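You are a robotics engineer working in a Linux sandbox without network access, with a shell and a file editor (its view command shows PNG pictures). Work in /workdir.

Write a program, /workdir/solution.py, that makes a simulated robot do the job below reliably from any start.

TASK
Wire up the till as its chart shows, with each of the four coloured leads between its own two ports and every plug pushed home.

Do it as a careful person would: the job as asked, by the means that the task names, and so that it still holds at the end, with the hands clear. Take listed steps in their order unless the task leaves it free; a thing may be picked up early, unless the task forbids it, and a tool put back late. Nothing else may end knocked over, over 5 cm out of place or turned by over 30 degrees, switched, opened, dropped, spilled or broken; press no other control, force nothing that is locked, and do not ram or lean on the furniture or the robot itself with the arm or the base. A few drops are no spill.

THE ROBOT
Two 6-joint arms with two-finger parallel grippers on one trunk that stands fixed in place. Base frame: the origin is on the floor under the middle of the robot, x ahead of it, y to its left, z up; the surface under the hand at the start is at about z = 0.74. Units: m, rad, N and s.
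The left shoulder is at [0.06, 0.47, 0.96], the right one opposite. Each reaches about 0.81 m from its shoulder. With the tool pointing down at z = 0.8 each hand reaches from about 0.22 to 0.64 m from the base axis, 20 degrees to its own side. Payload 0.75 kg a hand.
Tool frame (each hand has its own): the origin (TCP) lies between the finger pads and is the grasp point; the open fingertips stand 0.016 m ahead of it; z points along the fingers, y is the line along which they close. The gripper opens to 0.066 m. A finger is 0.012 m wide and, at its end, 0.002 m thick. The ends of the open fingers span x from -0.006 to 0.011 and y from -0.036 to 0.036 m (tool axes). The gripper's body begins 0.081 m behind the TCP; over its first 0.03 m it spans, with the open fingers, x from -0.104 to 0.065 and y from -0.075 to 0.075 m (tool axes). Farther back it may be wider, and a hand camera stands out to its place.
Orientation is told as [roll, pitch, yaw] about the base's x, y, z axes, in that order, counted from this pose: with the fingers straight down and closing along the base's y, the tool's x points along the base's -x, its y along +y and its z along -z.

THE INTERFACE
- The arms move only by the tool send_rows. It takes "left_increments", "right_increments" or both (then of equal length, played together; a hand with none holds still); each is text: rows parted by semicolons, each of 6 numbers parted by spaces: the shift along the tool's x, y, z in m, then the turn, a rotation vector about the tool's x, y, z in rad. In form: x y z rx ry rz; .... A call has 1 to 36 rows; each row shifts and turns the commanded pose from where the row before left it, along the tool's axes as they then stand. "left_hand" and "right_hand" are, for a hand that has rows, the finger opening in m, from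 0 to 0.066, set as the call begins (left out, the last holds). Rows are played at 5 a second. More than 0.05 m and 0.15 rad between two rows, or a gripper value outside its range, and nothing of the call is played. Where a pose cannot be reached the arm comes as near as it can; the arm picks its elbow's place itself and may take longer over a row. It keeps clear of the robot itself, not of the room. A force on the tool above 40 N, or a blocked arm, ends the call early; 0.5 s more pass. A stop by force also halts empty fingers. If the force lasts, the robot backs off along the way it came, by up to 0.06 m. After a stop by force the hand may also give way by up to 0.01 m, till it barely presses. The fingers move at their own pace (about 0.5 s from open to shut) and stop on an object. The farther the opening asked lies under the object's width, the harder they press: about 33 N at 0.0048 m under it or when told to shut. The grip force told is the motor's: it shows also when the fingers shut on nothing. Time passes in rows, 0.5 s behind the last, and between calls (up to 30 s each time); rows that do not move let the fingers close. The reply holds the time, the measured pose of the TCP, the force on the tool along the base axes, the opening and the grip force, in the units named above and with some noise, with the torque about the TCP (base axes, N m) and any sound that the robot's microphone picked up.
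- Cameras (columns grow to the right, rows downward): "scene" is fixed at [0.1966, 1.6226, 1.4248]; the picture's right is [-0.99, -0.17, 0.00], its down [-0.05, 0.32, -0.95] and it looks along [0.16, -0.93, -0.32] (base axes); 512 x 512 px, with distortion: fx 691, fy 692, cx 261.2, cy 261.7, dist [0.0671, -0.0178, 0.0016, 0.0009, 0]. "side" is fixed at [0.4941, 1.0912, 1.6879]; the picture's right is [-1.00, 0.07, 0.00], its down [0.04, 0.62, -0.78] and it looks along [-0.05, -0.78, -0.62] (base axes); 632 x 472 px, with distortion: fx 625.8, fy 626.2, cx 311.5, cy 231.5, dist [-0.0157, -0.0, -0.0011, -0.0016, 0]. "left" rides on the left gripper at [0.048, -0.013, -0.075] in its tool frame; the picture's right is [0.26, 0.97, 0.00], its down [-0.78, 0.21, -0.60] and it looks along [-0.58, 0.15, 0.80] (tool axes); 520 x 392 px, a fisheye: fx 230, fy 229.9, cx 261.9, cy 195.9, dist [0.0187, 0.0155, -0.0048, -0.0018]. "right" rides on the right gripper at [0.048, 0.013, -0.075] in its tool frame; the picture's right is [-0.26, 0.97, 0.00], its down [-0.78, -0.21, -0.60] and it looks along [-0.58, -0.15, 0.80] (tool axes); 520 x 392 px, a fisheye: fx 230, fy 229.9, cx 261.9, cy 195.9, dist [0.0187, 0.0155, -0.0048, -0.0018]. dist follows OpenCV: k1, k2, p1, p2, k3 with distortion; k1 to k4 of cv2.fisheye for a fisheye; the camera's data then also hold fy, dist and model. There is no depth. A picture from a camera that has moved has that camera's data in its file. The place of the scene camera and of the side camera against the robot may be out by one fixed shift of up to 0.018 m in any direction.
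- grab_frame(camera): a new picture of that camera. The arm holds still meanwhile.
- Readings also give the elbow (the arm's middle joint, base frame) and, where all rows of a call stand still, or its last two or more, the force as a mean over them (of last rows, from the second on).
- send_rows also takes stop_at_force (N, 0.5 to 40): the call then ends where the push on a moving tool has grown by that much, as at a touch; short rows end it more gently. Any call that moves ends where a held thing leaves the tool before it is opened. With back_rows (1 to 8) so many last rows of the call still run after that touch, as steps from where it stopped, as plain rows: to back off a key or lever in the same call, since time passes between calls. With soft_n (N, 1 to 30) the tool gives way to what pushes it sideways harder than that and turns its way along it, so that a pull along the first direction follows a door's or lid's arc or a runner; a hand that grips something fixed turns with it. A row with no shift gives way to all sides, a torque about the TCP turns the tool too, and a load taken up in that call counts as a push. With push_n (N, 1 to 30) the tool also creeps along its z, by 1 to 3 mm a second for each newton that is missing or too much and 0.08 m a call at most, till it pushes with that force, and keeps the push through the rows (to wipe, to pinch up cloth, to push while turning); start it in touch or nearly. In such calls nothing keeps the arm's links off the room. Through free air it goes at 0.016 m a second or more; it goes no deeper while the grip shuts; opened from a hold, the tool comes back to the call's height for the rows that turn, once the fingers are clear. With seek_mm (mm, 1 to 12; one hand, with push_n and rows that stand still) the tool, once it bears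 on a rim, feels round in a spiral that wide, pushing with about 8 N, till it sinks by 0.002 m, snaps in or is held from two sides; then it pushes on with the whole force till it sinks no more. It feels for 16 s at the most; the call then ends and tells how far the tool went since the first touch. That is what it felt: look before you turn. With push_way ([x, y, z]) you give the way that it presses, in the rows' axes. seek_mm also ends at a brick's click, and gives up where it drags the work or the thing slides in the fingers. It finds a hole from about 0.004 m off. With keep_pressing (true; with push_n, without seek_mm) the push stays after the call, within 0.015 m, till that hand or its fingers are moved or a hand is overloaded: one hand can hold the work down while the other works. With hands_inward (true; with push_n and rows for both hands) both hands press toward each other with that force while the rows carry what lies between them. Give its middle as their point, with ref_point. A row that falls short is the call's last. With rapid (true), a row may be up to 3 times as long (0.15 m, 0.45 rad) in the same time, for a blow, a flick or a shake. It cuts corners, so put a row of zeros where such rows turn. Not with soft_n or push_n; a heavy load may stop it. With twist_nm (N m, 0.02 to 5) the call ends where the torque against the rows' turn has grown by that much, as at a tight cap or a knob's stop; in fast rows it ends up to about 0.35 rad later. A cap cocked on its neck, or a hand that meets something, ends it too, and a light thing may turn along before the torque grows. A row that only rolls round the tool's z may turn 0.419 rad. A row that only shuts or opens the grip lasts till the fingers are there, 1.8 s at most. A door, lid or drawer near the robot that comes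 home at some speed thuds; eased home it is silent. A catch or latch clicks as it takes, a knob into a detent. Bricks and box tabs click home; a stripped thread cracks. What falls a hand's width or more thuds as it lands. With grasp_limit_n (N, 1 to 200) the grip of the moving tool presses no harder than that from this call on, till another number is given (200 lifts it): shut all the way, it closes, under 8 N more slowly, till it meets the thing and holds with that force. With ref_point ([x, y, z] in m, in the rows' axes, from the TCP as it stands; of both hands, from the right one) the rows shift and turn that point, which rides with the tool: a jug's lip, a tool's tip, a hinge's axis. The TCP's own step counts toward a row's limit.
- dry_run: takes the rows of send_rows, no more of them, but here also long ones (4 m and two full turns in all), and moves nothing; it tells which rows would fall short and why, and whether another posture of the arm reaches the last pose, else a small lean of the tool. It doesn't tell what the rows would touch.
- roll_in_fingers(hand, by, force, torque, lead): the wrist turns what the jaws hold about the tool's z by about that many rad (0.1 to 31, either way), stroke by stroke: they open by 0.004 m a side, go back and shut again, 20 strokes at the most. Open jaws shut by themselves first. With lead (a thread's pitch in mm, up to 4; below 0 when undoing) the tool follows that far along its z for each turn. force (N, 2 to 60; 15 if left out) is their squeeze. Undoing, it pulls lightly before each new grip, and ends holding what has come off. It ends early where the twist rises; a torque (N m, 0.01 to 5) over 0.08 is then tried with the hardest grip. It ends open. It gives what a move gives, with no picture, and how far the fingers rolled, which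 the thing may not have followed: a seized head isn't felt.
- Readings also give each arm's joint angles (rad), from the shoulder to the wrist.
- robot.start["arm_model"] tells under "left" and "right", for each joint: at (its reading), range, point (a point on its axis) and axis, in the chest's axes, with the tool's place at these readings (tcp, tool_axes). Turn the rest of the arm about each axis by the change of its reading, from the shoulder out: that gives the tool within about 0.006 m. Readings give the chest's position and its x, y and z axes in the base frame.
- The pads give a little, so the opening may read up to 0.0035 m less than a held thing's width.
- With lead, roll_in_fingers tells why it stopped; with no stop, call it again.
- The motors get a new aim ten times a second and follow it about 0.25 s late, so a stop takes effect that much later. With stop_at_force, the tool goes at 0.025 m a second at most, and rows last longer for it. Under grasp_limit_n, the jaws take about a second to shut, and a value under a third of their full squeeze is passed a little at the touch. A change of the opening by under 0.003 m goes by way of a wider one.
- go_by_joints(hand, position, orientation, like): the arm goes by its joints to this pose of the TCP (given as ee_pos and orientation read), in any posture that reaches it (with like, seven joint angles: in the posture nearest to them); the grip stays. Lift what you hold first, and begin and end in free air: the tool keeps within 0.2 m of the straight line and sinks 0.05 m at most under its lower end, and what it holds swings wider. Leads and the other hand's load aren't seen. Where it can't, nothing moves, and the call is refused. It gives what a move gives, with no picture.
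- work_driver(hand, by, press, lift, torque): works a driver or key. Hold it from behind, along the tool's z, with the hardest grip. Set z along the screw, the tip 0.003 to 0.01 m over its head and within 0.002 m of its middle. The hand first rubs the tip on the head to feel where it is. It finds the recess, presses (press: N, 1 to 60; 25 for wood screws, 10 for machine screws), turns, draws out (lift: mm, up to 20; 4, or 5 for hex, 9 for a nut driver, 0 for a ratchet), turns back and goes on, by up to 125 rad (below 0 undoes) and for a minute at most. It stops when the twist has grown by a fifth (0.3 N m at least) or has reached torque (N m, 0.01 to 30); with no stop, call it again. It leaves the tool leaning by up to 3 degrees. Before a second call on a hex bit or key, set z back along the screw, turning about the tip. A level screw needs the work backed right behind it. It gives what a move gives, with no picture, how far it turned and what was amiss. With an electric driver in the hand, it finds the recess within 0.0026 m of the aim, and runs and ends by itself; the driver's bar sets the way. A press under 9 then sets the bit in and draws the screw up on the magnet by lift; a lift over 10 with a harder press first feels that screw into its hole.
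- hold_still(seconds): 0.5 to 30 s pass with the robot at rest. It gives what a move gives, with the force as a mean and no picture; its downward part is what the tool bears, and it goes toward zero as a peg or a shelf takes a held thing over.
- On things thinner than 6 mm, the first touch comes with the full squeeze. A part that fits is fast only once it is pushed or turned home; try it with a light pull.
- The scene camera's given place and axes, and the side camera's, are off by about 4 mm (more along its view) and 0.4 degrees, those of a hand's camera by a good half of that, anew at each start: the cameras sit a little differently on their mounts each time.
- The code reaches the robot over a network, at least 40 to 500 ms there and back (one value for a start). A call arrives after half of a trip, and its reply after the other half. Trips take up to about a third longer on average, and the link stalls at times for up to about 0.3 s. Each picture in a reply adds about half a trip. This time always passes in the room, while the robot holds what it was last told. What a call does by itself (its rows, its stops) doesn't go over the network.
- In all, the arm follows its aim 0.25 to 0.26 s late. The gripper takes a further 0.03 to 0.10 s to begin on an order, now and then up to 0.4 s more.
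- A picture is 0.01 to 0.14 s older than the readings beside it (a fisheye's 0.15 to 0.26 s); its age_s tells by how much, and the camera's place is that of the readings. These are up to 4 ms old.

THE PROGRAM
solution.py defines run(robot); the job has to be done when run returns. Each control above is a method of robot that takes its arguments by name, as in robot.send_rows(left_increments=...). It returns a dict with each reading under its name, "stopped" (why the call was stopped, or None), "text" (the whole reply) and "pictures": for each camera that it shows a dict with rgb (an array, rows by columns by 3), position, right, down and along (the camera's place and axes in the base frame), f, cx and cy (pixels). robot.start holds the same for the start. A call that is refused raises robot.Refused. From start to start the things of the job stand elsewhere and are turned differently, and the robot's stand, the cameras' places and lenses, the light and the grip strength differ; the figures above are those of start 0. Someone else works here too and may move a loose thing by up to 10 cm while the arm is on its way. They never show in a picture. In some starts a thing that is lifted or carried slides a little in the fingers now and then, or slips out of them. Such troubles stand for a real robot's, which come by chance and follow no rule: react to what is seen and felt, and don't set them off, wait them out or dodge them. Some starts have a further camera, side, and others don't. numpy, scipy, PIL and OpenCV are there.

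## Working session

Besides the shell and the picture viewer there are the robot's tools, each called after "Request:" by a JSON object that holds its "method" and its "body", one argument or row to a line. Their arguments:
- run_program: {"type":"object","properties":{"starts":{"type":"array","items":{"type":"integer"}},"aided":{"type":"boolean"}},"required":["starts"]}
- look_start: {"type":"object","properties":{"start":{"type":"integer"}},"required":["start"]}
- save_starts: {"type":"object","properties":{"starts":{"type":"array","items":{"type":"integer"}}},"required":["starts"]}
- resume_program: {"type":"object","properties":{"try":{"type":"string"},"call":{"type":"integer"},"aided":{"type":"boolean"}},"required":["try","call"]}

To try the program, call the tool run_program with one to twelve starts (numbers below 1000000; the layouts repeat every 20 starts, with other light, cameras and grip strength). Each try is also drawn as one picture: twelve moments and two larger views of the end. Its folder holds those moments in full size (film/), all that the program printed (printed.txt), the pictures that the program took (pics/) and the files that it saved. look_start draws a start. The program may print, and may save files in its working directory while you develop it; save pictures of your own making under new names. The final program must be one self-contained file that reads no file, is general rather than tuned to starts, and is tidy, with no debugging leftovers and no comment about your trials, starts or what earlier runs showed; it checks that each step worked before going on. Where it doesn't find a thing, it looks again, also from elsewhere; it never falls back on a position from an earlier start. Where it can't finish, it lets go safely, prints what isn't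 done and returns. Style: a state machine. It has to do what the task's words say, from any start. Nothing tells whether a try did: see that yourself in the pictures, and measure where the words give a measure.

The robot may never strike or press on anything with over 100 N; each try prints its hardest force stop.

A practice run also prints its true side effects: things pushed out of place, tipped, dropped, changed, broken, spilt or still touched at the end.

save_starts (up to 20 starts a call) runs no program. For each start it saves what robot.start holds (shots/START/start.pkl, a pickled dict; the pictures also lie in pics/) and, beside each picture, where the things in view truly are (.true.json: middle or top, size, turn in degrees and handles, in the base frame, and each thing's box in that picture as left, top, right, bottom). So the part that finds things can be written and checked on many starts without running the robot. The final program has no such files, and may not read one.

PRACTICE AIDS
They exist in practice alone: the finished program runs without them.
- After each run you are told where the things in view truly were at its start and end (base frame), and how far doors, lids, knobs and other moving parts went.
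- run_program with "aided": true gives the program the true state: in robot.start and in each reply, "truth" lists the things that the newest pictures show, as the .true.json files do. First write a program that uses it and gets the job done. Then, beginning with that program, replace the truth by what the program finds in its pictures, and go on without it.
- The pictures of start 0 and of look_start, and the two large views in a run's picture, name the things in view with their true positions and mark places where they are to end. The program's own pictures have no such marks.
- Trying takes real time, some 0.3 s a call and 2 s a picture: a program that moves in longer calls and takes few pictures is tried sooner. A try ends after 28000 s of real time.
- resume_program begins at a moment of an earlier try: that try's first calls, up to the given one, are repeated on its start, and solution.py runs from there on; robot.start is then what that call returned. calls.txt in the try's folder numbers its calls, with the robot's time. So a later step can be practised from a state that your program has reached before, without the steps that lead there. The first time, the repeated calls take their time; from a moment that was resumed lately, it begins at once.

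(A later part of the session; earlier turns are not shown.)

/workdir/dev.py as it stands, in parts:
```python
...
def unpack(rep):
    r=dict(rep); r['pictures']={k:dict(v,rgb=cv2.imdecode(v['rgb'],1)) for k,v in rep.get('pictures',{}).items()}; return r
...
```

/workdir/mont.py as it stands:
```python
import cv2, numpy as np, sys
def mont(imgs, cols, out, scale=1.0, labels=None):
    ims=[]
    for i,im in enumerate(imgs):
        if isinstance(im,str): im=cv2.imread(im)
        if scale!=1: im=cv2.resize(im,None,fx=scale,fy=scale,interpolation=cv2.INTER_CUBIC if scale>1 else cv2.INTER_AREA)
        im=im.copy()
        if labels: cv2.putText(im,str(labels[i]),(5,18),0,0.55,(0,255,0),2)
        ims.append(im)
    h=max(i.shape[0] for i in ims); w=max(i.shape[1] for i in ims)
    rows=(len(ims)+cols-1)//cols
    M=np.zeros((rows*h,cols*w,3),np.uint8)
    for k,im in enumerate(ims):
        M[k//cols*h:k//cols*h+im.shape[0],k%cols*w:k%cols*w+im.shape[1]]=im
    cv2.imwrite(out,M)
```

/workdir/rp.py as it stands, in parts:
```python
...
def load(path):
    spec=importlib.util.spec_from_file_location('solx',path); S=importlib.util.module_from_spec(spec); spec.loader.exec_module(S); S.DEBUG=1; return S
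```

Request:
{"method": "run_program", "body": {
  "starts": [7,8,9,10,11,12,13,14,15,16,17,18],
  "aided": true
}}

```text
start 7: the program ran to its end; ended at 305 s after 188 calls; force stops 0; side effects: none; picture: runs/011_start7/film.png
truly, at the start (base frame, m): red lead middle [0.268, 0.33, 0.752]; red plug middle [0.357, 0.392, 0.756], turned -90.0 degrees; red plug middle [0.357, 0.268, 0.756], turned -90.0 degrees; grey lead middle [0.268, 0.15, 0.752]; grey plug middle [0.356, 0.212, 0.756], turned -90.0 degrees; grey plug middle [0.356, 0.088, 0.756], turned -90.0 degrees; blue lead middle [0.258, -0.08, 0.752]; blue plug middle [0.356, 0.03, 0.756], turned -90.0 degrees; blue plug middle [0.356, -0.19, 0.756], turned -90.0 degrees; yellow lead middle [0.258, -0.355, 0.752]; yellow plug middle [0.358, -0.245, 0.756], turned -90.0 degrees; yellow plug middle [0.358, -0.465, 0.756], turned -90.0 degrees; receipt printer middle [0.487, 0.19, 0.819], turned -90.0 degrees; backup battery middle [0.487, 0.34, 0.819], turned -90.0 degrees; till kit board middle [0.384, -0.035, 0.759], turned -90.0 degrees; till computer middle [0.487, -0.05, 0.798], turned -90.0 degrees
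truly, at the end (base frame, m): red lead middle [0.329, 0.283, 0.776]; red plug middle [0.417, 0.34, 0.791], turned -89.0 degrees; red plug middle [0.418, 0.226, 0.791], turned -90.0 degrees; grey lead middle [0.33, 0.095, 0.776]; grey plug middle [0.418, 0.154, 0.791], turned -90.0 degrees; grey plug middle [0.418, 0.035, 0.791], turned -90.0 degrees; blue lead middle [0.322, -0.16, 0.766]; blue plug middle [0.417, -0.05, 0.79], turned -90.0 degrees; blue plug middle [0.418, -0.27, 0.791], turned -90.0 degrees; yellow lead middle [0.329, -0.269, 0.773]; yellow plug middle [0.419, -0.135, 0.791], turned -90.0 degrees; yellow plug middle [0.419, -0.404, 0.791], turned -92.0 degrees; barcode scanner middle [0.488, -0.405, 0.831], turned -90.0 degrees; backup battery middle [0.488, 0.34, 0.819], turned -90.0 degrees; customer display middle [0.488, -0.27, 0.842], turned -90.0 degrees; receipt printer middle [0.488, 0.19, 0.819], turned -90.0 degrees
8 of 8 plugs are home.

start 8: the program ran to its end; ended at 337 s after 239 calls; force stops 0; side effects: none; picture: runs/011_start8/film.png
truly, at the start (base frame, m): red lead middle [0.317, 0.331, 0.752]; red plug middle [0.407, 0.392, 0.756], turned -90.0 degrees; red plug middle [0.407, 0.268, 0.756], turned -90.0 degrees; grey lead middle [0.318, 0.15, 0.752]; grey plug middle [0.406, 0.212, 0.756], turned -90.0 degrees; grey plug middle [0.406, 0.088, 0.756], turned -90.0 degrees; blue lead middle [0.308, -0.08, 0.752]; blue plug middle [0.406, 0.03, 0.756], turned -90.0 degrees; blue plug middle [0.407, -0.19, 0.756], turned -90.0 degrees; yellow lead middle [0.308, -0.355, 0.752]; yellow plug middle [0.409, -0.245, 0.756], turned -90.0 degrees; yellow plug middle [0.409, -0.465, 0.756],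 turned -90.0 degrees; receipt printer middle [0.537, 0.19, 0.819], turned -90.0 degrees; backup battery middle [0.537, 0.34, 0.819], turned -90.0 degrees; till computer middle [0.537, -0.05, 0.798], turned -90.0 degrees; till kit board middle [0.434, -0.035, 0.759], turned -90.0 degrees
truly, at the end (base frame, m): red lead middle [0.379, 0.284, 0.777]; red plug middle [0.467, 0.34, 0.791], turned -90.0 degrees; red plug middle [0.467, 0.227, 0.791], turned -90.0 degrees; grey lead middle [0.315, 0.151, 0.752]; grey plug middle [0.404, 0.214, 0.756], turned -90.0 degrees; grey plug middle [0.404, 0.09, 0.756], turned -89.0 degrees; blue lead middle [0.371, -0.16, 0.765]; blue plug middle [0.467, -0.05, 0.79], turned -90.0 degrees; blue plug middle [0.467, -0.27, 0.791], turned -90.0 degrees; yellow lead middle [0.379, -0.27, 0.774]; yellow plug middle [0.469, -0.135, 0.791], turned -90.0 degrees; yellow plug middle [0.468, -0.404, 0.791], turned -90.0 degrees; barcode scanner middle [0.538, -0.405, 0.831], turned -90.0 degrees; backup battery middle [0.537, 0.34, 0.819], turned -90.0 degrees; customer display middle [0.538, -0.27, 0.842], turned -90.0 degrees; receipt printer middle [0.538, 0.19, 0.819], turned -90.0 degrees
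carry: the plug has slid too far in the fingers
carry: the plug has slid too far in the fingers
carry: the plug has slid too far in the fingers
carry: the plug has slid too far in the fingers
carry: the plug has slid too far in the fingers
carry: the plug has slid too far in the fingers
carry: the plug has slid too far in the fingers
carry: the plug has slid too far in the fingers
Not done: the grey plug for DATA on the receipt printer.
Not done: the grey plug for PRINTER on the till computer.
6 of 8 plugs are home.

start 9: the program ran to its end; ended at 300 s after 187 calls; force stops 0; side effects: none; picture: runs/011_start9/film.png
truly, at the start (base frame, m): red lead middle [0.318, 0.28, 0.752]; red plug middle [0.407, 0.342, 0.756], turned -90.0 degrees; red plug middle [0.407, 0.218, 0.756], turned -90.0 degrees; grey lead middle [0.318, 0.1, 0.752]; grey plug middle [0.406, 0.162, 0.756], turned -90.0 degrees; grey plug middle [0.406, 0.038, 0.756], turned -90.0 degrees; blue lead middle [0.308, -0.13, 0.752]; blue plug middle [0.406, -0.02, 0.756], turned -90.0 degrees; blue plug middle [0.406, -0.24, 0.756], turned -90.0 degrees; yellow lead middle [0.308, -0.405, 0.752]; yellow plug middle [0.408, -0.295, 0.756], turned -90.0 degrees; yellow plug middle [0.408, -0.515, 0.756], turned -90.0 degrees; receipt printer middle [0.537, 0.14, 0.819], turned -90.0 degrees; till kit board middle [0.434, -0.085, 0.759], turned -90.0 degrees; till computer middle [0.537, -0.1, 0.798], turned -90.0 degrees; backup battery middle [0.537, 0.29, 0.819], turned -90.0 degrees
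truly, at the end (base frame, m): red lead middle [0.379, 0.234, 0.776]; red plug middle [0.468, 0.29, 0.791], turned -90.0 degrees; red plug middle [0.468, 0.177, 0.791], turned -90.0 degrees; grey lead middle [0.379, 0.045, 0.776]; grey plug middle [0.467, 0.105, 0.791], turned -90.0 degrees; grey plug middle [0.467, -0.015, 0.791], turned -90.0 degrees; blue lead middle [0.371, -0.21, 0.766]; blue plug middle [0.467, -0.1, 0.791], turned -90.0 degrees; blue plug middle [0.466, -0.32, 0.791], turned -90.0 degrees; yellow lead middle [0.378, -0.32, 0.773]; yellow plug middle [0.469, -0.186, 0.791], turned -89.0 degrees; yellow plug middle [0.468, -0.454, 0.791], turned -91.0 degrees; barcode scanner middle [0.538, -0.455, 0.831], turned -90.0 degrees; customer display middle [0.538, -0.32, 0.842], turned -90.0 degrees; backup battery middle [0.538, 0.29, 0.819], turned -90.0 degrees; receipt printer middle [0.538, 0.14, 0.819], turned -90.0 degrees
8 of 8 plugs are home.

start 10: the program ran to its end; ended at 315 s after 194 calls; force stops 0; side effects: none; picture: runs/011_start10/film.png
truly, at the start (base frame, m): red lead middle [0.368, 0.28, 0.752]; red plug middle [0.457, 0.342, 0.756], turned -90.0 degrees; red plug middle [0.457, 0.218, 0.756], turned -90.0 degrees; grey lead middle [0.368, 0.1, 0.752]; grey plug middle [0.456, 0.162, 0.756], turned -90.0 degrees; grey plug middle [0.456, 0.038, 0.756], turned -90.0 degrees; blue lead middle [0.358, -0.13, 0.752]; blue plug middle [0.456, -0.02, 0.756], turned -90.0 degrees; blue plug middle [0.456, -0.24, 0.756], turned -90.0 degrees; yellow lead middle [0.358, -0.405, 0.752]; yellow plug middle [0.458, -0.295, 0.756], turned -90.0 degrees; yellow plug middle [0.458, -0.515, 0.756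], turned -90.0 degrees; receipt printer middle [0.587, 0.14, 0.819], turned -90.0 degrees; till kit board middle [0.484, -0.085, 0.759], turned -90.0 degrees; customer display middle [0.587, -0.32, 0.842], turned -90.0 degrees; till computer middle [0.587, -0.1, 0.798], turned -90.0 degrees
truly, at the end (base frame, m): red lead middle [0.429, 0.234, 0.778]; red plug middle [0.518, 0.29, 0.791], turned -90.0 degrees; red plug middle [0.518, 0.177, 0.791], turned -91.0 degrees; grey lead middle [0.43, 0.045, 0.777]; grey plug middle [0.518, 0.105, 0.791], turned -90.0 degrees; grey plug middle [0.518, -0.015, 0.791], turned -90.0 degrees; blue lead middle [0.422, -0.21, 0.766]; blue plug middle [0.518, -0.1, 0.791], turned -90.0 degrees; blue plug middle [0.518, -0.32, 0.791], turned -90.0 degrees; yellow lead middle [0.429, -0.32, 0.773]; yellow plug middle [0.52, -0.185, 0.791], turned -90.0 degrees; yellow plug middle [0.519, -0.455, 0.791], turned -90.0 degrees; barcode scanner middle [0.588, -0.455, 0.831], turned -90.0 degrees; customer display middle [0.588, -0.32, 0.842], turned -90.0 degrees; backup battery middle [0.588, 0.29, 0.819], turned -90.0 degrees; receipt printer middle [0.588, 0.14, 0.819], turned -90.0 degrees
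8 of 8 plugs are home.

start 11: the program ran to its end; ended at 400 s after 251 calls; force stops 0; side effects: none; picture: runs/011_start11/film.png
truly, at the start (base frame, m): red lead middle [0.368, 0.33, 0.752]; red plug middle [0.457, 0.392, 0.756], turned -90.0 degrees; red plug middle [0.457, 0.268, 0.756], turned -90.0 degrees; grey lead middle [0.368, 0.15, 0.752]; grey plug middle [0.456, 0.212, 0.756], turned -90.0 degrees; grey plug middle [0.456, 0.088, 0.756], turned -90.0 degrees; blue lead middle [0.358, -0.08, 0.752]; blue plug middle [0.456, 0.03, 0.756], turned -90.0 degrees; blue plug middle [0.456, -0.19, 0.756], turned -90.0 degrees; yellow lead middle [0.358, -0.355, 0.752]; yellow plug middle [0.458, -0.245, 0.756], turned -90.0 degrees; yellow plug middle [0.458, -0.465, 0.756], turned -90.0 degrees; till kit board middle [0.484, -0.035, 0.759], turned -90.0 degrees; till computer middle [0.587, -0.05, 0.798], turned -90.0 degrees; customer display middle [0.587, -0.27, 0.842], turned -90.0 degrees; receipt printer middle [0.587, 0.19, 0.819], turned -90.0 degrees
truly, at the end (base frame, m): red lead middle [0.43, 0.284, 0.776]; red plug middle [0.518, 0.34, 0.791], turned -90.0 degrees; red plug middle [0.518, 0.226, 0.791], turned -90.0 degrees; grey lead middle [0.43, 0.095, 0.776]; grey plug middle [0.518, 0.154, 0.791], turned -90.0 degrees; grey plug middle [0.518, 0.035, 0.791], turned -90.0 degrees; blue lead middle [0.422, -0.16, 0.765]; blue plug middle [0.518, -0.05, 0.79], turned -90.0 degrees; blue plug middle [0.517, -0.27, 0.791], turned -90.0 degrees; yellow lead middle [0.429, -0.269, 0.773]; yellow plug middle [0.52, -0.135, 0.791], turned -90.0 degrees; yellow plug middle [0.52, -0.404, 0.791], turned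 -92.0 degrees; backup battery middle [0.588, 0.34, 0.819], turned -90.0 degrees; barcode scanner middle [0.589, -0.405, 0.831], turned -90.0 degrees; customer display middle [0.589, -0.27, 0.842], turned -90.0 degrees; receipt printer middle [0.589, 0.19, 0.819], turned -90.0 degrees
enter: the tip does not go into the port
grip: the plug is not between the fingers
8 of 8 plugs are home.

start 12: the program ran to its end; ended at 283 s after 191 calls; force stops 0; side effects: none; picture: runs/011_start12/film.png
truly, at the start (base frame, m): red lead middle [0.318, 0.43, 0.752]; red plug middle [0.407, 0.492, 0.756], turned -90.0 degrees; red plug middle [0.407, 0.368, 0.756], turned -90.0 degrees; grey lead middle [0.318, 0.25, 0.752]; grey plug middle [0.406, 0.312, 0.756], turned -90.0 degrees; grey plug middle [0.406, 0.188, 0.756], turned -90.0 degrees; blue lead middle [0.308, 0.02, 0.752]; blue plug middle [0.406, 0.13, 0.756], turned -90.0 degrees; blue plug middle [0.406, -0.09, 0.756], turned -90.0 degrees; yellow lead middle [0.308, -0.255, 0.752]; yellow plug middle [0.408, -0.145, 0.756], turned -90.0 degrees; yellow plug middle [0.408, -0.365, 0.756], turned -90.0 degrees; customer display middle [0.537, -0.17, 0.842], turned -90.0 degrees; till computer middle [0.537, 0.05, 0.798], turned -90.0 degrees; till kit board middle [0.434, 0.065, 0.759], turned -90.0 degrees; barcode scanner middle [0.537, -0.305, 0.831], turned -90.0 degrees
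truly, at the end (base frame, m): red lead middle [0.378, 0.383, 0.779]; red plug middle [0.467, 0.44, 0.791], turned -90.0 degrees; red plug middle [0.467, 0.326, 0.792], turned -90.0 degrees; grey lead middle [0.38, 0.195, 0.776]; grey plug middle [0.467, 0.254, 0.791], turned -90.0 degrees; grey plug middle [0.467, 0.135, 0.791], turned -90.0 degrees; blue lead middle [0.372, -0.059, 0.766]; blue plug middle [0.467, 0.05, 0.791], turned -90.0 degrees; blue plug middle [0.467, -0.17, 0.791], turned -90.0 degrees; yellow lead middle [0.379, -0.169, 0.773]; yellow plug middle [0.469, -0.035, 0.791], turned -90.0 degrees; yellow plug middle [0.469, -0.304, 0.791], turned -92.0 degrees; backup battery middle [0.538, 0.44, 0.819], turned -90.0 degrees; barcode scanner middle [0.538, -0.305, 0.831], turned -90.0 degrees; receipt printer middle [0.538, 0.29, 0.819], turned -90.0 degrees; customer display middle [0.538, -0.17, 0.842], turned -90.0 degrees
8 of 8 plugs are home.

start 13: the program ran to its end; ended at 300 s after 218 calls; force stops 0; side effects: none; picture: runs/011_start13/film.png
truly, at the start (base frame, m): red lead middle [0.266, 0.312, 0.752]; red plug middle [0.354, 0.375, 0.756], turned -89.0 degrees; red plug middle [0.356, 0.251, 0.756], turned -89.0 degrees; grey lead middle [0.268, 0.132, 0.752]; grey plug middle [0.356, 0.195, 0.756], turned -89.0 degrees; grey plug middle [0.358, 0.071, 0.756], turned -89.0 degrees; blue lead middle [0.262, -0.098, 0.752]; blue plug middle [0.359, 0.013, 0.756], turned -89.0 degrees; blue plug middle [0.362, -0.207, 0.756], turned -89.0 degrees; yellow lead middle [0.265, -0.373, 0.752]; yellow plug middle [0.365, -0.262, 0.756], turned -89.0 degrees; yellow plug middle [0.368, -0.482, 0.756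], turned -89.0 degrees; till computer middle [0.49, -0.065, 0.798], turned -89.0 degrees; till kit board middle [0.387, -0.051, 0.759], turned -89.0 degrees; customer display middle [0.493, -0.285, 0.842], turned -89.0 degrees; receipt printer middle [0.487, 0.175, 0.819], turned -89.0 degrees
truly, at the end (base frame, m): red lead middle [0.328, 0.266, 0.777]; red plug middle [0.416, 0.324, 0.791], turned -89.0 degrees; red plug middle [0.418, 0.21, 0.791], turned -89.0 degrees; grey lead middle [0.331, 0.078, 0.776]; grey plug middle [0.419, 0.138, 0.791], turned -89.0 degrees; grey plug middle [0.42, 0.019, 0.791], turned -89.0 degrees; blue lead middle [0.327, -0.178, 0.765]; blue plug middle [0.421, -0.066, 0.791], turned -89.0 degrees; blue plug middle [0.424, -0.288, 0.79], turned -89.0 degrees; yellow lead middle [0.336, -0.286, 0.772]; yellow plug middle [0.425, -0.151, 0.791], turned -89.0 degrees; yellow plug middle [0.427, -0.42, 0.791], turned -90.0 degrees; barcode scanner middle [0.497, -0.42, 0.831], turned -89.0 degrees; backup battery middle [0.486, 0.325, 0.819], turned -89.0 degrees; customer display middle [0.495, -0.286, 0.842], turned -89.0 degrees; receipt printer middle [0.489, 0.175, 0.819], turned -89.0 degrees
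let_go: the plug is not home
8 of 8 plugs are home.

start 14: the program ran to its end; ended at 315 s after 228 calls; force stops 0; side effects: none; picture: runs/011_start14/film.png
truly, at the start (base frame, m): red lead middle [0.367, 0.331, 0.752]; red plug middle [0.457, 0.392, 0.756], turned -90.0 degrees; red plug middle [0.457, 0.268, 0.756], turned -90.0 degrees; grey lead middle [0.368, 0.15, 0.752]; grey plug middle [0.456, 0.212, 0.756], turned -90.0 degrees; grey plug middle [0.456, 0.088, 0.756], turned -90.0 degrees; blue lead middle [0.358, -0.08, 0.752]; blue plug middle [0.456, 0.03, 0.756], turned -90.0 degrees; blue plug middle [0.457, -0.19, 0.756], turned -90.0 degrees; yellow lead middle [0.358, -0.355, 0.752]; yellow plug middle [0.459, -0.245, 0.756], turned -90.0 degrees; yellow plug middle [0.459, -0.465, 0.756], turned -90.0 degrees; customer display middle [0.587, -0.27, 0.842], turned -90.0 degrees; till kit board middle [0.484, -0.035, 0.759], turned -90.0 degrees; till computer middle [0.587, -0.05, 0.798], turned -90.0 degrees; receipt printer middle [0.587, 0.19, 0.819], turned -90.0 degrees
truly, at the end (base frame, m): red lead middle [0.429, 0.284, 0.776]; red plug middle [0.518, 0.34, 0.791], turned -89.0 degrees; red plug middle [0.517, 0.227, 0.791], turned -91.0 degrees; grey lead middle [0.43, 0.095, 0.776]; grey plug middle [0.517, 0.155, 0.791], turned -90.0 degrees; grey plug middle [0.518, 0.036, 0.791], turned -90.0 degrees; blue lead middle [0.422, -0.159, 0.766]; blue plug middle [0.518, -0.05, 0.791], turned -90.0 degrees; blue plug middle [0.518, -0.269, 0.791], turned -90.0 degrees; yellow lead middle [0.429, -0.269, 0.774]; yellow plug middle [0.52, -0.135, 0.791], turned -90.0 degrees; yellow plug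 middle [0.519, -0.404, 0.791], turned -92.0 degrees; barcode scanner middle [0.589, -0.405, 0.831], turned -90.0 degrees; backup battery middle [0.588, 0.34, 0.819], turned -90.0 degrees; customer display middle [0.589, -0.269, 0.842], turned -90.0 degrees; receipt printer middle [0.588, 0.191, 0.819], turned -90.0 degrees
carry: the plug has slid too far in the fingers
let_go: the plug is not home
8 of 8 plugs are home.

start 15: the program ran to its end; ended at 278 s after 191 calls; force stops 0; side effects: none; picture: runs/011_start15/film.png
truly, at the start (base frame, m): red lead middle [0.268, 0.33, 0.752]; red plug middle [0.357, 0.392, 0.756], turned -90.0 degrees; red plug middle [0.357, 0.268, 0.756], turned -90.0 degrees; grey lead middle [0.268, 0.15, 0.752]; grey plug middle [0.356, 0.212, 0.756], turned -90.0 degrees; grey plug middle [0.356, 0.088, 0.756], turned -90.0 degrees; blue lead middle [0.258, -0.08, 0.752]; blue plug middle [0.356, 0.03, 0.756], turned -90.0 degrees; blue plug middle [0.356, -0.19, 0.756], turned -90.0 degrees; yellow lead middle [0.258, -0.355, 0.752]; yellow plug middle [0.358, -0.245, 0.756], turned -90.0 degrees; yellow plug middle [0.358, -0.465, 0.756], turned -90.0 degrees; till computer middle [0.487, -0.05, 0.798], turned -90.0 degrees; till kit board middle [0.384, -0.035, 0.759], turned -90.0 degrees; customer display middle [0.487, -0.27, 0.842], turned -90.0 degrees; receipt printer middle [0.487, 0.19, 0.819], turned -90.0 degrees
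truly, at the end (base frame, m): red lead middle [0.329, 0.283, 0.776]; red plug middle [0.417, 0.34, 0.791], turned -90.0 degrees; red plug middle [0.418, 0.226, 0.791], turned -90.0 degrees; grey lead middle [0.33, 0.095, 0.776]; grey plug middle [0.418, 0.154, 0.791], turned -90.0 degrees; grey plug middle [0.418, 0.035, 0.791], turned -90.0 degrees; blue lead middle [0.322, -0.16, 0.766]; blue plug middle [0.418, -0.05, 0.791], turned -90.0 degrees; blue plug middle [0.417, -0.27, 0.791], turned -90.0 degrees; yellow lead middle [0.328, -0.269, 0.773]; yellow plug middle [0.42, -0.135, 0.791], turned -90.0 degrees; yellow plug middle [0.418, -0.404, 0.791], turned -92.0 degrees; barcode scanner middle [0.488, -0.405, 0.831], turned -90.0 degrees; backup battery middle [0.488, 0.34, 0.819], turned -90.0 degrees; customer display middle [0.488, -0.27, 0.842], turned -90.0 degrees; receipt printer middle [0.488, 0.19, 0.819], turned -90.0 degrees
8 of 8 plugs are home.

start 16: the program ran to its end; ended at 290 s after 214 calls; force stops 0; side effects: none; picture: runs/011_start16/film.png
truly, at the start (base frame, m): red lead middle [0.367, 0.331, 0.752]; red plug middle [0.457, 0.392, 0.756], turned -90.0 degrees; red plug middle [0.457, 0.268, 0.756], turned -90.0 degrees; grey lead middle [0.368, 0.15, 0.752]; grey plug middle [0.456, 0.212, 0.756], turned -90.0 degrees; grey plug middle [0.456, 0.088, 0.756], turned -90.0 degrees; blue lead middle [0.358, -0.08, 0.752]; blue plug middle [0.456, 0.03, 0.756], turned -90.0 degrees; blue plug middle [0.457, -0.19, 0.756], turned -90.0 degrees; yellow lead middle [0.358, -0.355, 0.752]; yellow plug middle [0.459, -0.245, 0.756], turned -90.0 degrees; yellow plug middle [0.459, -0.465, 0.756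], turned -90.0 degrees; customer display middle [0.587, -0.27, 0.842], turned -90.0 degrees; till kit board middle [0.484, -0.035, 0.759], turned -90.0 degrees; till computer middle [0.587, -0.05, 0.798], turned -90.0 degrees; barcode scanner middle [0.587, -0.405, 0.831], turned -90.0 degrees
truly, at the end (base frame, m): red lead middle [0.429, 0.283, 0.777]; red plug middle [0.517, 0.34, 0.791], turned -90.0 degrees; red plug middle [0.518, 0.226, 0.791], turned -90.0 degrees; grey lead middle [0.43, 0.095, 0.776]; grey plug middle [0.518, 0.154, 0.791], turned -90.0 degrees; grey plug middle [0.518, 0.035, 0.791], turned -90.0 degrees; blue lead middle [0.421, -0.159, 0.765]; blue plug middle [0.517, -0.05, 0.79], turned -90.0 degrees; blue plug middle [0.517, -0.27, 0.79], turned -90.0 degrees; yellow lead middle [0.429, -0.269, 0.773]; yellow plug middle [0.52, -0.135, 0.791], turned -90.0 degrees; yellow plug middle [0.519, -0.404, 0.791], turned -92.0 degrees; barcode scanner middle [0.588, -0.405, 0.831], turned -90.0 degrees; backup battery middle [0.588, 0.34, 0.819], turned -90.0 degrees; customer display middle [0.588, -0.27, 0.842], turned -90.0 degrees; receipt printer middle [0.588, 0.19, 0.819], turned -90.0 degrees
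8 of 8 plugs are home.

start 17: the program ran to its end; ended at 409 s after 242 calls; force stops 0; side effects: none; picture: runs/011_start17/film.png
truly, at the start (base frame, m): red lead middle [0.318, 0.33, 0.752]; red plug middle [0.407, 0.392, 0.756], turned -90.0 degrees; red plug middle [0.407, 0.268, 0.756], turned -90.0 degrees; grey lead middle [0.318, 0.15, 0.752]; grey plug middle [0.406, 0.212, 0.756], turned -90.0 degrees; grey plug middle [0.406, 0.088, 0.756], turned -90.0 degrees; blue lead middle [0.308, -0.08, 0.752]; blue plug middle [0.406, 0.03, 0.756], turned -90.0 degrees; blue plug middle [0.406, -0.19, 0.756], turned -90.0 degrees; yellow lead middle [0.308, -0.355, 0.752]; yellow plug middle [0.408, -0.245, 0.756], turned -90.0 degrees; yellow plug middle [0.408, -0.465, 0.756], turned -90.0 degrees; receipt printer middle [0.537, 0.19, 0.819], turned -90.0 degrees; customer display middle [0.537, -0.27, 0.842], turned -90.0 degrees; backup battery middle [0.537, 0.34, 0.819], turned -90.0 degrees; till computer middle [0.537, -0.05, 0.798], turned -90.0 degrees
truly, at the end (base frame, m): red lead middle [0.38, 0.284, 0.777]; red plug middle [0.468, 0.34, 0.791], turned -90.0 degrees; red plug middle [0.469, 0.227, 0.791], turned -90.0 degrees; grey lead middle [0.381, 0.095, 0.775]; grey plug middle [0.468, 0.155, 0.791], turned -90.0 degrees; grey plug middle [0.469, 0.035, 0.791], turned -90.0 degrees; blue lead middle [0.373, -0.16, 0.766]; blue plug middle [0.469, -0.05, 0.791], turned -90.0 degrees; blue plug middle [0.47, -0.27, 0.791], turned -90.0 degrees; yellow lead middle [0.381, -0.27, 0.773]; yellow plug middle [0.471, -0.135, 0.791], turned -90.0 degrees; yellow plug middle [0.472, -0.404, 0.791], turned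 -90.0 degrees; backup battery middle [0.538, 0.34, 0.819], turned -90.0 degrees; barcode scanner middle [0.54, -0.405, 0.831], turned -90.0 degrees; customer display middle [0.54, -0.27, 0.842], turned -90.0 degrees; receipt printer middle [0.539, 0.191, 0.819], turned -90.0 degrees
enter: the tip does not go into the port
8 of 8 plugs are home.

start 18: the program ran to its end; ended at 374 s after 242 calls; force stops 0; side effects: none; picture: runs/011_start18/film.png
truly, at the start (base frame, m): red lead middle [0.318, 0.38, 0.752]; red plug middle [0.407, 0.442, 0.756], turned -90.0 degrees; red plug middle [0.407, 0.318, 0.756], turned -90.0 degrees; grey lead middle [0.318, 0.2, 0.752]; grey plug middle [0.406, 0.262, 0.756], turned -90.0 degrees; grey plug middle [0.406, 0.138, 0.756], turned -90.0 degrees; blue lead middle [0.308, -0.03, 0.752]; blue plug middle [0.406, 0.08, 0.756], turned -90.0 degrees; blue plug middle [0.406, -0.14, 0.756], turned -90.0 degrees; yellow lead middle [0.308, -0.305, 0.752]; yellow plug middle [0.408, -0.195, 0.756], turned -90.0 degrees; yellow plug middle [0.408, -0.415, 0.756], turned -90.0 degrees; receipt printer middle [0.537, 0.24, 0.819], turned -90.0 degrees; backup battery middle [0.537, 0.39, 0.819], turned -90.0 degrees; till kit board middle [0.434, 0.015, 0.759], turned -90.0 degrees; till computer middle [0.537, 0.0, 0.798], turned -90.0 degrees
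truly, at the end (base frame, m): red lead middle [0.378, 0.333, 0.778]; red plug middle [0.466, 0.39, 0.792], turned -90.0 degrees; red plug middle [0.467, 0.276, 0.791], turned -90.0 degrees; grey lead middle [0.318, 0.2, 0.752]; grey plug middle [0.407, 0.262, 0.756], turned -90.0 degrees; grey plug middle [0.407, 0.138, 0.756], turned -90.0 degrees; blue lead middle [0.344, 0.006, 0.763]; blue plug middle [0.406, 0.08, 0.756], turned -92.0 degrees; blue plug middle [0.467, -0.001, 0.791], turned -89.0 degrees; yellow lead middle [0.388, -0.191, 0.779]; yellow plug middle [0.468, -0.084, 0.791], turned -94.0 degrees; yellow plug middle [0.468, -0.354, 0.791], turned -93.0 degrees; backup battery middle [0.537, 0.39, 0.819], turned -90.0 degrees; barcode scanner middle [0.538, -0.355, 0.831], turned -90.0 degrees; receipt printer middle [0.538, 0.24, 0.819], turned -90.0 degrees; customer display middle [0.537, -0.22, 0.842], turned -90.0 degrees
grip: the plug is not between the fingers
reach_for_plug: no hand reaches there
reach_for_plug: no hand reaches there
reach_for_plug: no hand reaches there
reach_for_plug: no hand reaches there
find_plug: no grey plug was found
find_plug: no grey plug was found
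find_plug: no grey plug was found
find_plug: no grey plug was found
find_plug: no grey plug was found
find_plug: no grey plug was found
find_plug: no grey plug was found
find_plug: no grey plug was found
Not done: the blue plug for VIDEO on the customer display.
Not done: the grey plug for DATA on the receipt printer.
Not done: the grey plug for PRINTER on the till computer.
5 of 8 plugs are home.
```

```bash
cd /workdir; cat > tr.sh <<'E'
#!/bin/bash
# tr.sh run from to [pattern to drop]
awk -v a=$2 -v b=$3 '{ if ($1 ~ /^[0-9]+$/ && $2 ~ /^[0-9.]+$/) n=$1; if (n>=a && n<=b) print }' runs/$1/trace.txt | grep -v -E "${4:-XXXX}" | sed -e 's/  */ /g' -e 's/\[ /[/g' -e 's/ \]/]/g' -e 's/^ *\([0-9]*\) [0-9.]* /\1 /' -e 's/heard: //g' | cut -c1-200
E
chmod +x tr.sh; grep -n -B1 -E '^[a-z_]+:' runs/011_start{18,11,13,14,17}/trace.txt | grep -v '^--' | sed -e 's/  */ /g' -e 's/runs.011_//' -e 's/.trace.txt//'| cut -c1-150 | head -44
```

```text
start18-109- 54 87.0 see_plug 0.5112 tip [-49. 81.4 -35.2] [ 0.3 0.2 0.7] TRUE [-51.5 80. -35. ] [ 0. 0.] own [ 1. 0.8 -0.2 0.2 0. -0. ]
start18:110:grip: the plug is not between the fingers
start18-192- 92 146.8 == reach_for_plug
start18:193:reach_for_plug: no hand reaches there
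start18-211- 98 156.2 == reach_for_plug
start18:212:reach_for_plug: no hand reaches there
start18-230-104 165.8 == reach_for_plug
start18:231:reach_for_plug: no hand reaches there
start18-249-110 175.4 == reach_for_plug
start18:250:reach_for_plug: no hand reaches there
start18-272- lying []
start18:273:find_plug: no grey plug was found
start18-295- lying []
start18:296:find_plug: no grey plug was found
start18-318- lying []
start18:319:find_plug: no grey plug was found
start18-341- lying []
start18:342:find_plug: no grey plug was found
start18-367- lying []
start18:368:find_plug: no grey plug was found
start18-394- lying []
start18:395:find_plug: no grey plug was found
start18-421- lying []
start18:422:find_plug: no grey plug was found
start18-448- lying []
start18:449:find_plug: no grey plug was found
start11-83- 45 75.2 press [ 4. -0.1 -5. 9. ] tip [ 4. -0.1 -2.5] [-0.2 0. -0.1] TRUE [ 0.5 5.5 -2.5] [-1. 1.] F [-18.9 -2.7 8.1] 
start11:84:enter: the tip does not go into the port
start11-341-175 281.0 see_plug 0.5334 tip [-51.9 54.4 -35.1] [ 0.1 0.2 5.8] TRUE [-52.6 53.6 -35. ] [ 0. 6.] own [ 0.1 -0.5 0.3 0.2 0.1 0.5]
start11:342:grip: the plug is not between the fingers
start13-198- seat 0.86 gap 6.4 
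start13:199:let_go: the plug is not home
start14-71- 35 55.2 follow_held 0.9017 tip [-13.2 -4.7 3.3] [ -0.1 -14.8 0.1] TRUE [-14.4 -4. 3.9] [-15. 0.] own [ 0.2 -0.6 -0.6 0.1 -14.7 -0.1]
start14:72:carry: the plug has slid too far in the fingers
start14-207- seat 0.85 gap 2.6 
start14:208:let_go: the plug is not home
start17-87- 47 82.6 press [ 4. -0. -0.9 9. ] tip [ 1.9 0.1 -1.7] [-0. 0.4 0.1] TRUE [-0.8 11. -0.3] [-8. 0.] F [-22.4 -2.4 9.2] 
start17:88:enter: the tip does not go into the port
```

```bash
cd /workdir; ./tr.sh 011_start11 1 45 'move off|steady|== (carry|grip|line)' | sed -n '3,60p' | cut -c1-140; echo; ./tr.sh 011_start17 1 20 'move off|steady|== (carry|grip|line)'| cut -c1-140
```

```text
 spot DATA 0.96 strain 1.2 letters 4 [0.1 0.3 0.1 0.5 0. 0.2 0. 0.]
4 spot True [538.8 -393.3 34.4]
4 letters [0, 0, 0, 3, 4] jump [0.1 1.4 -0.2]
4 == find_plug
 lying [(0.86, [-0.06, -0.061, -0.052]), (0.87, [-0.06, -0.061, -0.052]), (0.8, [-0.059, 0.162, 0.052]), (0.8, [-0.058, 0.163, 0.052])]
4 see_plug 0.8692 tip [-46.5 -61.1 -35.] [-0. 0. -1.4] TRUE [-47.5 -60. -35.] [0. 0.] 
4 == reach_for_plug
6 letters [0, 0, 0, 0, 0] jump [0. 0. 0.]
6 see_plug 0.3104 tip [-47.1 -60.9 -35.] [-0.1 0. -1.3] TRUE [-47.5 -60. -35.] [0. 0.] own [-2. -1. -25.5 -0.3 0.3 0.]
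 lying [(0.64, [-0.061, -0.07, -0.105]), (0.77, [-0.061, -0.068, -0.052])]
6 see_plug 0.8064 tip [-48. -67.6 -34.9] [-0. -0.1 -0.7] TRUE [-47.5 -60. -35.] [0. 0.] own [-2.9 -7.6 -25. -0.3 0.1 0.5]
8 letters [0, 0, 0, 0, 0] jump [0. 0. 0.]
8 see_plug 0.8223 tip [-47.9 -67.5 -34.9] [-0. -0.1 -0.9] TRUE [-47.5 -60. -35.] [0. 0.] own [0.4 -0.4 -24. -0.3 0.7 -0.3]
10 letters [0, 0, 0, 0, 0] jump [0. 0. 0.]
10 see_plug 0.7649 tip [-47.3 -65.9 -35.] [-0.1 -0. -1.1] TRUE [-47.5 -60. -35.] [0. 0.] own [-0.6 0. -0.5 -0.4 0.6 -0.1]
13 letters [0, 0, 0, 0, 0] jump [0. 0. 0.]
13 follow_held 0.7313 tip [-46.2 -68.7 8.5] [0.1 -0.1 -0.2] TRUE [-45.5 -61.5 8.5] [-1. 1.] own [-1.5 -0.3 0.8 -0.1 1.1 0.]
15 letters [0, 0, 0, 0, 0] jump [0. 0. 0.]
15 follow_held 0.7901 tip [-12.2 -2.1 -2.] [-0.3 0.2 0.3] TRUE [-13.5 3.5 -2.5] [-1. 1.] own [-1.4 -0.3 0.8 -0.3 1.1 0.1]
17 letters [0, 0, 0, 0, 0] jump [0. 0. 0.]
17 follow_held 0.7701 tip [-5.3 -0.2 -0.5] [-0.4 0.2 0.2] TRUE [-7.5 5.5 -0.5] [-1. 1.] own [-1.2 -0.4 0.7 -0.5 1.1 0.1]
20 == enter
21 press [4. 0. 0. 9.] tip [3.3 1.3 1.1] [-0.2 0.2 0.1] TRUE [-0.5 6.5 0.5] [-1. 1.] F [-19.6 -2.4 7.2] 
22 letters [0, 0, 0, 0, 0] jump [0. 0. 0.]
22 follow_held 0.7982 tip [2.6 1. 1.2] [0. -0.2 0.] TRUE [-0.5 6.5 0.5] [-1. 1.] own [-1.3 -0.4 0.8 -0.3 0.7 0.1]
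23 press [1. 0. 0. 3.] tip [1.5 0.5 0.1] [-0.1 0. 0.] TRUE [-1.5 5.5 -0.5] [-1. 1.] F [5.2 0.3 -6.2] 
24 press [4. -0.5 -0.1 9.] tip [2.7 -0.7 1.6] [0.3 0.8 0.3] TRUE [-0.5 4.5 1.] [0. 1.] F [-12.8 -0.3 -2.2] 
25 letters [0, 0, 0, 0, 0] jump [0. 0. 0.]
25 follow_held 0.7956 tip [2.4 -0.6 1.1] [0.5 1. 0.3] TRUE [-0.5 4.5 1.] [0. 1.] own [-1.3 -0.3 0.8 -0.2 0.8 0.]
26 press [1. -0.5 -0.1 3.] tip [2.6 -0.5 4.3] [0.1 -0.5 -0.2] TRUE [-0.5 5.5 3.9] [-2. 1.] F [5.3 -0.1 -5.7] 
27 press [4. -0. -4.5 9.] tip [3.3 -0.9 -2.9] [-0.1 -0. -0.2] TRUE [-0.5 4. -3.5] [-1. 0.] F [-18. -1.7 8.1] 
28 letters [0, 0, 0, 0, 0] jump [0. 0. 0.]
28 follow_held 0.8019 tip [3. -1.3 -3.] [-0.1 -0. -0.1] TRUE [-0.5 4. -3.5] [-1. 0.] own [-1.2 -0.4 0.8 -0.3 0.8 0.1]
29 press [1. -0. -4.5 3.] tip [1.4 -2. -2.8] [-0.1 -1. -0.3] TRUE [-1.5 3. -3.1] [-2. 0.] F [1.4 -1.2 1.2] 
30 press [4. 2. -0.7 9.] tip [3.4 1.3 0.9] [0.3 0.6 0.2] TRUE [-0.5 6.5 0.5] [-1. 1.] F [-10.8 0.7 -2.] 
31 letters [0, 0, 0, 0, 0] jump [0. 0. 0.]
31 follow_held 0.7868 tip [3.1 1.3 0.7] [0.4 0.6 0.2] TRUE [-0.5 6.5 0.5] [-1. 1.] own [-1.2 -0.4 0.8 -0.2 0.8 0.1]
32 press [1. 2. -0.7 3.] tip [1.4 1.8 1.7] [0.3 -0.3 -0.] TRUE [-1.5 7.5 1.9] [-2. 1.] F [6.3 1.9 -4.5] 
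33 press [4. 0.2 -3.4 9.] tip [3.6 0. -2.1] [-0.1 -0.3 0.1] TRUE [0.5 5.5 -2.1] [-2. 1.] F [-18.5 -2.4 8.6] 
34 letters [0, 0, 0, 0, 0] jump [0. 0. 0.]
34 follow_held 0.7966 tip [3.1 0. -2.5] [-0.1 -0.3 0.2] TRUE [0.5 5.5 -2.1] [-2. 1.] own [-1.1 -0.4 0.8 -0.2 0.7 0.1]
35 press [1. 0.2 -3.4 3.] tip [2.1 -0.5 -2.5] [-0.3 -0.8 -0.2] TRUE [-1.5 5. -3.1] [-2. 0.] F [1.8 0.1 3.5] 
36 press [4. 1.7 -0.9 9.] tip [3.6 0.9 1.5] [0.3 0.7 0.5] TRUE [0.5 6.5 1.5] [-1. 1.] F [-8.9 0.8 -3.8] 
37 letters [0, 0, 0, 0, 0] jump [0. 0. 0.]
37 follow_held 0.7726 tip [3.1 1. 1.4] [0.4 0.7 0.4] TRUE [0.5 6.5 1.5] [-1. 1.] own [-1.1 -0.4 0.8 -0.1 0.7 0.]
38 press [1. 1.7 -0.9 3.] tip [2.4 1.8 3.1] [0.1 -0.2 -0.2] TRUE [-0.5 7.5 2.5] [-1. 1.] F [6.2 0.1 -4.7] 
39 press [4. -1.1 -4. 9.] tip [3.9 -2.1 -1.7] [-0.1 0.1 0.1] TRUE [0.5 3.5 -2.5] [-1. 1.] F [-17.6 -1.5 7.9] 
40 letters [0, 0, 0, 0, 0] jump [0. 0. 0.]
40 follow_held 0.8031 tip [3.4 -2. -1.9] [-0.1 -0.1 0.1] TRUE [0.5 3.5 -2.5] [-1. 1.] own [-1. -0.4 0.8 -0.2 0.6 0.1]
41 press [1. -1.1 -4. 3.] tip [2.6 -1.8 -2.6] [-0.7 -1.2 0.2] TRUE [-0.5 3.5 -2.6] [-3. 1.] F [1.4 -1.1 3.4] 
42 press [4. 0.7 0.6 9.] tip [3.8 0.9 3.1] [0.1 0.8 0.2] TRUE [0.5 6.5 2.] [0. 1.] F [-11.6 -0.4 -2.1] 
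43 letters [0, 0, 0, 0, 0] jump [0. 0. 0.]
43 follow_held 0.775 tip [3.5 0.9 2.8] [0.2 0.8 0.2] TRUE [0.5 6.5 2.] [0. 1.] own [-1.1 -0.4 0.8 -0. 0.6 0.]
44 press [1. 0.7 0.6 3.] tip [1.6 0.8 4.1] [-0.4 -0.3 0.2] TRUE [-1.5 6.5 3.9] [-2. 1.] F [3.6 1.6 -3.] 
45 press [4. -0.1 -5. 9.] tip [4. -0.1 -2.5] [-0.2 0. -0.1] TRUE [0.5 5.5 -2.5] [-1. 1.] F [-18.9 -2.7 8.1] 
enter: the tip does not go into the port
45 == recover right yellow DATA

2 == next_port
2 == find_port None yellow DATA
 spot DATA 0.73 strain 1.6 letters 3 [0.1 0. 0.1 0.3 0. 0.2]
 spot DATA 0.73 strain 1.2 letters 3 [0.1 0. 0.1 0.3 0. 0.2]
4 spot False [489. -409. 0.]
 spot DATA 0.92 strain 1.6 letters 4 [0. 0.2 0. 0.2 0. 0.1 0. 0.1]
6 spot True [494.5 -385.4 16.9]
6 letters [0, 0, 0, 2, 4] jump [1.9 3.1 -0.6]
6 == find_plug
 lying [(0.87, [-0.06, 0.16, 0.052]), (0.84, [-0.06, -0.062, -0.052]), (0.87, [-0.061, 0.161, 0.052]), (0.84, [-0.06, -0.061, -0.052])]
6 see_plug 0.8339 tip [-45.6 -61.5 -35.1] [0. 0.1 -0.6] TRUE [-47.5 -60. -35.] [0. 0.] 
6 == reach_for_plug
8 letters [0, 0, 0, 0, 0] jump [0. 0. 0.]
8 see_plug 0.0316 tip [-45.6 -61.5 -35.1] [0. 0.1 -0.7] TRUE [-47.5 -60. -35.] [0. 0.] own [1.8 0.5 -25.4 0. -0. 0.]
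 lying [(0.57, [-0.066, -0.071, 0.0]), (0.67, [-0.069, -0.071, 0.0])]
8 see_plug 0.7739 tip [-53.8 -71.8 -35.] [0.1 0. -0.] TRUE [-47.5 -60. -35.] [0. 0.] own [-5.2 -10. -27.6 0.5 -0.2 0.6]
10 letters [0, 0, 0, 0, 0] jump [0. 0. 0.]
10 see_plug 0.8294 tip [-54.2 -70.9 -35.] [0.2 0.1 -0.] TRUE [-47.5 -60. -35.] [0. 0.] own [0.2 1.4 -24.5 0.1 0.3 0.]
12 letters [0, 0, 0, 0, 0] jump [0. 0. 0.]
12 see_plug 0.7792 tip [-52.2 -70.6 -35.] [0.2 0.2 -0.3] TRUE [-47.5 -60. -35.] [0. 0.] own [0.4 2.5 -0.7 -0.1 0.3 0.2]
15 letters [0, 0, 0, 0, 0] jump [0. 0. 0.]
15 follow_held 0.5464 tip [-52.4 -71.6 5.] [0.3 0.2 -0.4] TRUE [-45.5 -59.5 7.9] [-2. 1.] own [-1.2 -0.3 -1. 0.4 0.9 -0.2]
17 letters [0, 0, 0, 0, 0] jump [0. 0. 0.]
17 follow_held 0.7256 tip [-13.2 -2.5 2.6] [0.5 -1.6 -0.3] TRUE [-9.5 10.5 1.9] [-2. 1.] own [-2.4 -0.4 1.2 0.9 -1. -0.6]
19 letters [0, 0, 0, 0, 0] jump [0. 0. 0.]
19 follow_held 0.7555 tip [-4.9 -0.2 -0.2] [0.1 -0.1 0.2] TRUE [-0.5 12.5 -2.] [0. 1.] own [-2.7 -0.4 1.8 0.9 -1.3 -0.5]
```

```bash
cd /workdir; ./tr.sh 011_start18 44 125 'move off|steady|== (carry|grip|line|next|find_plug)|spot' | cut -c1-150 | head -62; python3 - <<'E'
import pickle,dev,cv2
from mont import mont
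L=pickle.load(open('runs/011_start18/log.pkl','rb'))
ims=[];lab=[]
for n in (47,54,92,116,118,122):
    while L[n][0]!='grab_frame': n+=1
    d=list(dev.unpack(L[n][2])['pictures'].values())[0]; ims.append(cv2.rotate(d['rgb'][...,::-1],cv2.ROTATE_180)); lab.append(n)
mont(ims,3,'v/a.png',0.9,lab)
E
```

```text
45 letters [0, 0, 17, 0, 0] jump [0.1 0.4 -0.2]
45 see_in_port [0.8413, 0.0] tip [13. -0.1 -0.] [-0. 0.2 -0.1] TRUE [13.5 0. 0.] [0. 0.] 
 seat 0.84 gap 0.0 snap
45 == find_port right blue DISPLAY
47 letters [0, 0, 16, 0, 0] jump [0. -0. 0.1]
 lying [(0.8, [-0.059, 0.083, 0.105]), (0.58, [-0.061, -0.137, 0.105]), (0.77, [-0.059, 0.081, 0.052]), (0.59, [-0.06, -0.139, 0.0])]
47 see_plug 0.7674 tip [-50.2 81.2 -35.1] [-0.2 -0. 1.1] TRUE [-50.5 80. -35.] [0. 0.] 
47 == reach_for_plug
50 letters [0, 0, 20, 5, 0] jump [-0.6 -0.4 -1.8]
52 letters [0, 0, 10, 0, 0] jump [-0.5 0.3 -0.]
52 see_plug 0.4507 tip [-49.6 80.9 -35.3] [0.2 -0. 0.7] TRUE [-50.5 80. -35.] [0. 0.] own [2.4 -0.7 -25.1 0.4 -0.5 -0.7]
 lying [(0.61, [-0.06, 0.08, 0.052]), (0.61, [-0.06, 0.081, 0.052])]
52 see_plug 0.4723 tip [-49.6 81. -35.2] [0.2 0. 0.8] TRUE [-50.5 80. -35.] [0. 0.] own [2.6 -0.6 -25.3 0.5 -0.7 -0.6]
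54 letters [0, 3, 7, 0, 0] jump [-0.4 0.1 -0.4]
54 see_plug 0.5112 tip [-49. 81.4 -35.2] [0.3 0.2 0.7] TRUE [-51.5 80. -35.] [0. 0.] own [1. 0.8 -0.2 0.2 0. -0.]
grip: the plug is not between the fingers
54 == recover left blue DISPLAY
56 == find_port left blue DISPLAY
58 letters [0, 0, 17, 5, 0] jump [0.2 0.1 -0.3]
58 see_in_port [0.0, -0.0] tip [9. 0. 0.] [0. 0. 0.] TRUE [-51.5 80. -35.] [0. 0.] 
 lying [(0.51, [-0.058, 0.08, 0.0]), (0.53, [-0.061, -0.141, -0.052]), (0.54, [-0.061, -0.141, -0.052]), (0.51, [-0.06, 0.08, 0.0])]
60 letters [0, 0, 17, 1, 0] jump [-0.3 -0. -0.]
 lying [(0.47, [-0.048, 0.09, 0.262]), (0.45, [-0.061, -0.142, -0.157]), (0.48, [-0.06, 0.079, 0.0]), (0.53, [-0.093, -0.132, 2.775])]
 lying [(0.56, [-0.06, -0.144, -0.052]), (0.55, [-0.052, 0.093, 0.576]), (0.55, [-0.059, -0.144, -0.052])]
62 see_plug 0.5523 tip [-49.5 -145.2 -35.] [0. 0. -0.] TRUE [-51.5 -140. -35.] [0. 0.] 
62 == reach_for_plug
65 letters [0, 0, 17, 0, 0] jump [-0.1 -0. -0.]
67 letters [0, 0, 6, 1, 0] jump [-0.3 0.3 -0.5]
67 see_plug 0.3364 tip [-50.3 -144.4 -35.2] [-0. 0.3 4.] TRUE [-51.5 -140. -35.] [0. 0.] own [2. 1.7 -21.7 0.3 -0.2 4.1]
 lying [(0.72, [-0.058, -0.139, 0.0]), (0.76, [-0.059, -0.141, -0.052])]
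67 see_plug 0.8742 tip [-49.9 -140. -35.3] [-0.1 0.2 -0.1] TRUE [-51.5 -140. -35.] [0. 0.] own [2.5 6.9 -22. 0.2 -0.6 -0.]
69 letters [0, 0, 8, 0, 0] jump [0.1 -0.2 -0.1]
69 see_plug 0.8226 tip [-49.7 -140.4 -35.4] [-0.3 0.2 -0.1] TRUE [-51.5 -140. -35.] [0. 0.] own [1.1 -1.4 -27. -0.4 -0.1 0.2]
71 letters [0, 0, 1, 1, 0] jump [-0.4 0.6 0.1]
71 see_plug 0.7396 tip [-49.3 -140.4 -35.5] [-0.3 0.2 0.] TRUE [-51.5 -140. -35.] [0. 0.] own [1.1 -0.8 -0.1 -0.1 0.1 0.1]
74 letters [0, 0, 9, 5, 0] jump [0.8 0.1 -0.4]
74 follow_held 0.6412 tip [-49.8 -140. 2.1] [-0.3 0.8 -0.2] TRUE [-50.5 -140. 2.] [0. 0.] own [-0.8 -0.3 0.4 0. 0.8 -0.1]
76 letters [0, 0, 6, 3, 0] jump [-0.4 -0.2 0.1]
76 follow_held 0.7395 tip [-14.2 -1.6 -0.9] [-0.2 0.3 -0.6] TRUE [-15.5 -1. -1.] [0. 0.] own [-0.6 -0.3 0.4 -0.1 0.9 -0.2]
78 letters [0, 0, 6, 5, 0] jump [-0. -0.1 -0.1]
78 follow_held 0.736 tip [-6.6 -1.9 -1.6] [-0.1 0.4 -0.3] TRUE [-7.5 -2. -1.] [0. 0.] own [-0.4 -0.4 0.4 0.1 1. -0.2]
81 == enter
82 press [4. 0. 0. 9.] tip [5.7 -0.7 -0.5] [0.2 -0.1 -0.1] TRUE [2.5 -1. 0.4] [-1. 0.] F [-12.8 -6.9 2.9] 
82 == push_home
83 press [9. -0.7 -0.5 14.] tip [9.6 -0.9 -0.4] [0.1 0.1 -0.] TRUE [6.5 -1. 0.4] [-1. 0.] F [-15.6 -5.7 1.] 
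84 press [9. -0.9 -0.4 18.] tip [12.3 -1. -0.4] [0. 0.1 -0.2] TRUE [9.5 -1. 0.4] [-1. 0.] F [-19.3 -6.7 1.2] snap
84 == let_go
88 letters [0, 3, 10, 0, 0] jump [-0.3 0.2 -0.]
88 see_in_port [0.8742, -0.0002] tip [9.1 -0. -0.3] [-0.1 1.1 0.1] TRUE [9.5 -1. 0.] [0. 0.] 
 seat 0.87 gap -0.2 snap
88 == find_port right blue VIDEO
90 letters [0, 0, 7, 5, 0] jump [0.1 0.1 -0.1]
 lying [(0.44, [-0.013, 0.279, -2.304])]
92 letters [0, 0, 1, 5, 0] jump [0.1 0. -0.]
 lying [(0.58, [-0.087, 0.28, -2.304]), (0.39, [-0.017, 0.237, -2.094])]
92 see_plug 0.5192 tip [-89. 275.6 -35.] [0. 0.1 -131.2] TRUE [-51.5 299.1 -35.] [0. -2.] 
92 == reach_for_plug
reach_for_plug: no hand reaches there
92 == recover right blue VIDEO
94 == find_port right blue VIDEO
96 letters [0, 0, 7, 5, 0] jump [-0.2 -0.1 0.1]
96 see_in_port [0.0, -0.0] tip [9. -0. 0.] [0. 0. 0.] TRUE [9.5 219. 0.] [0. 0.] 
```

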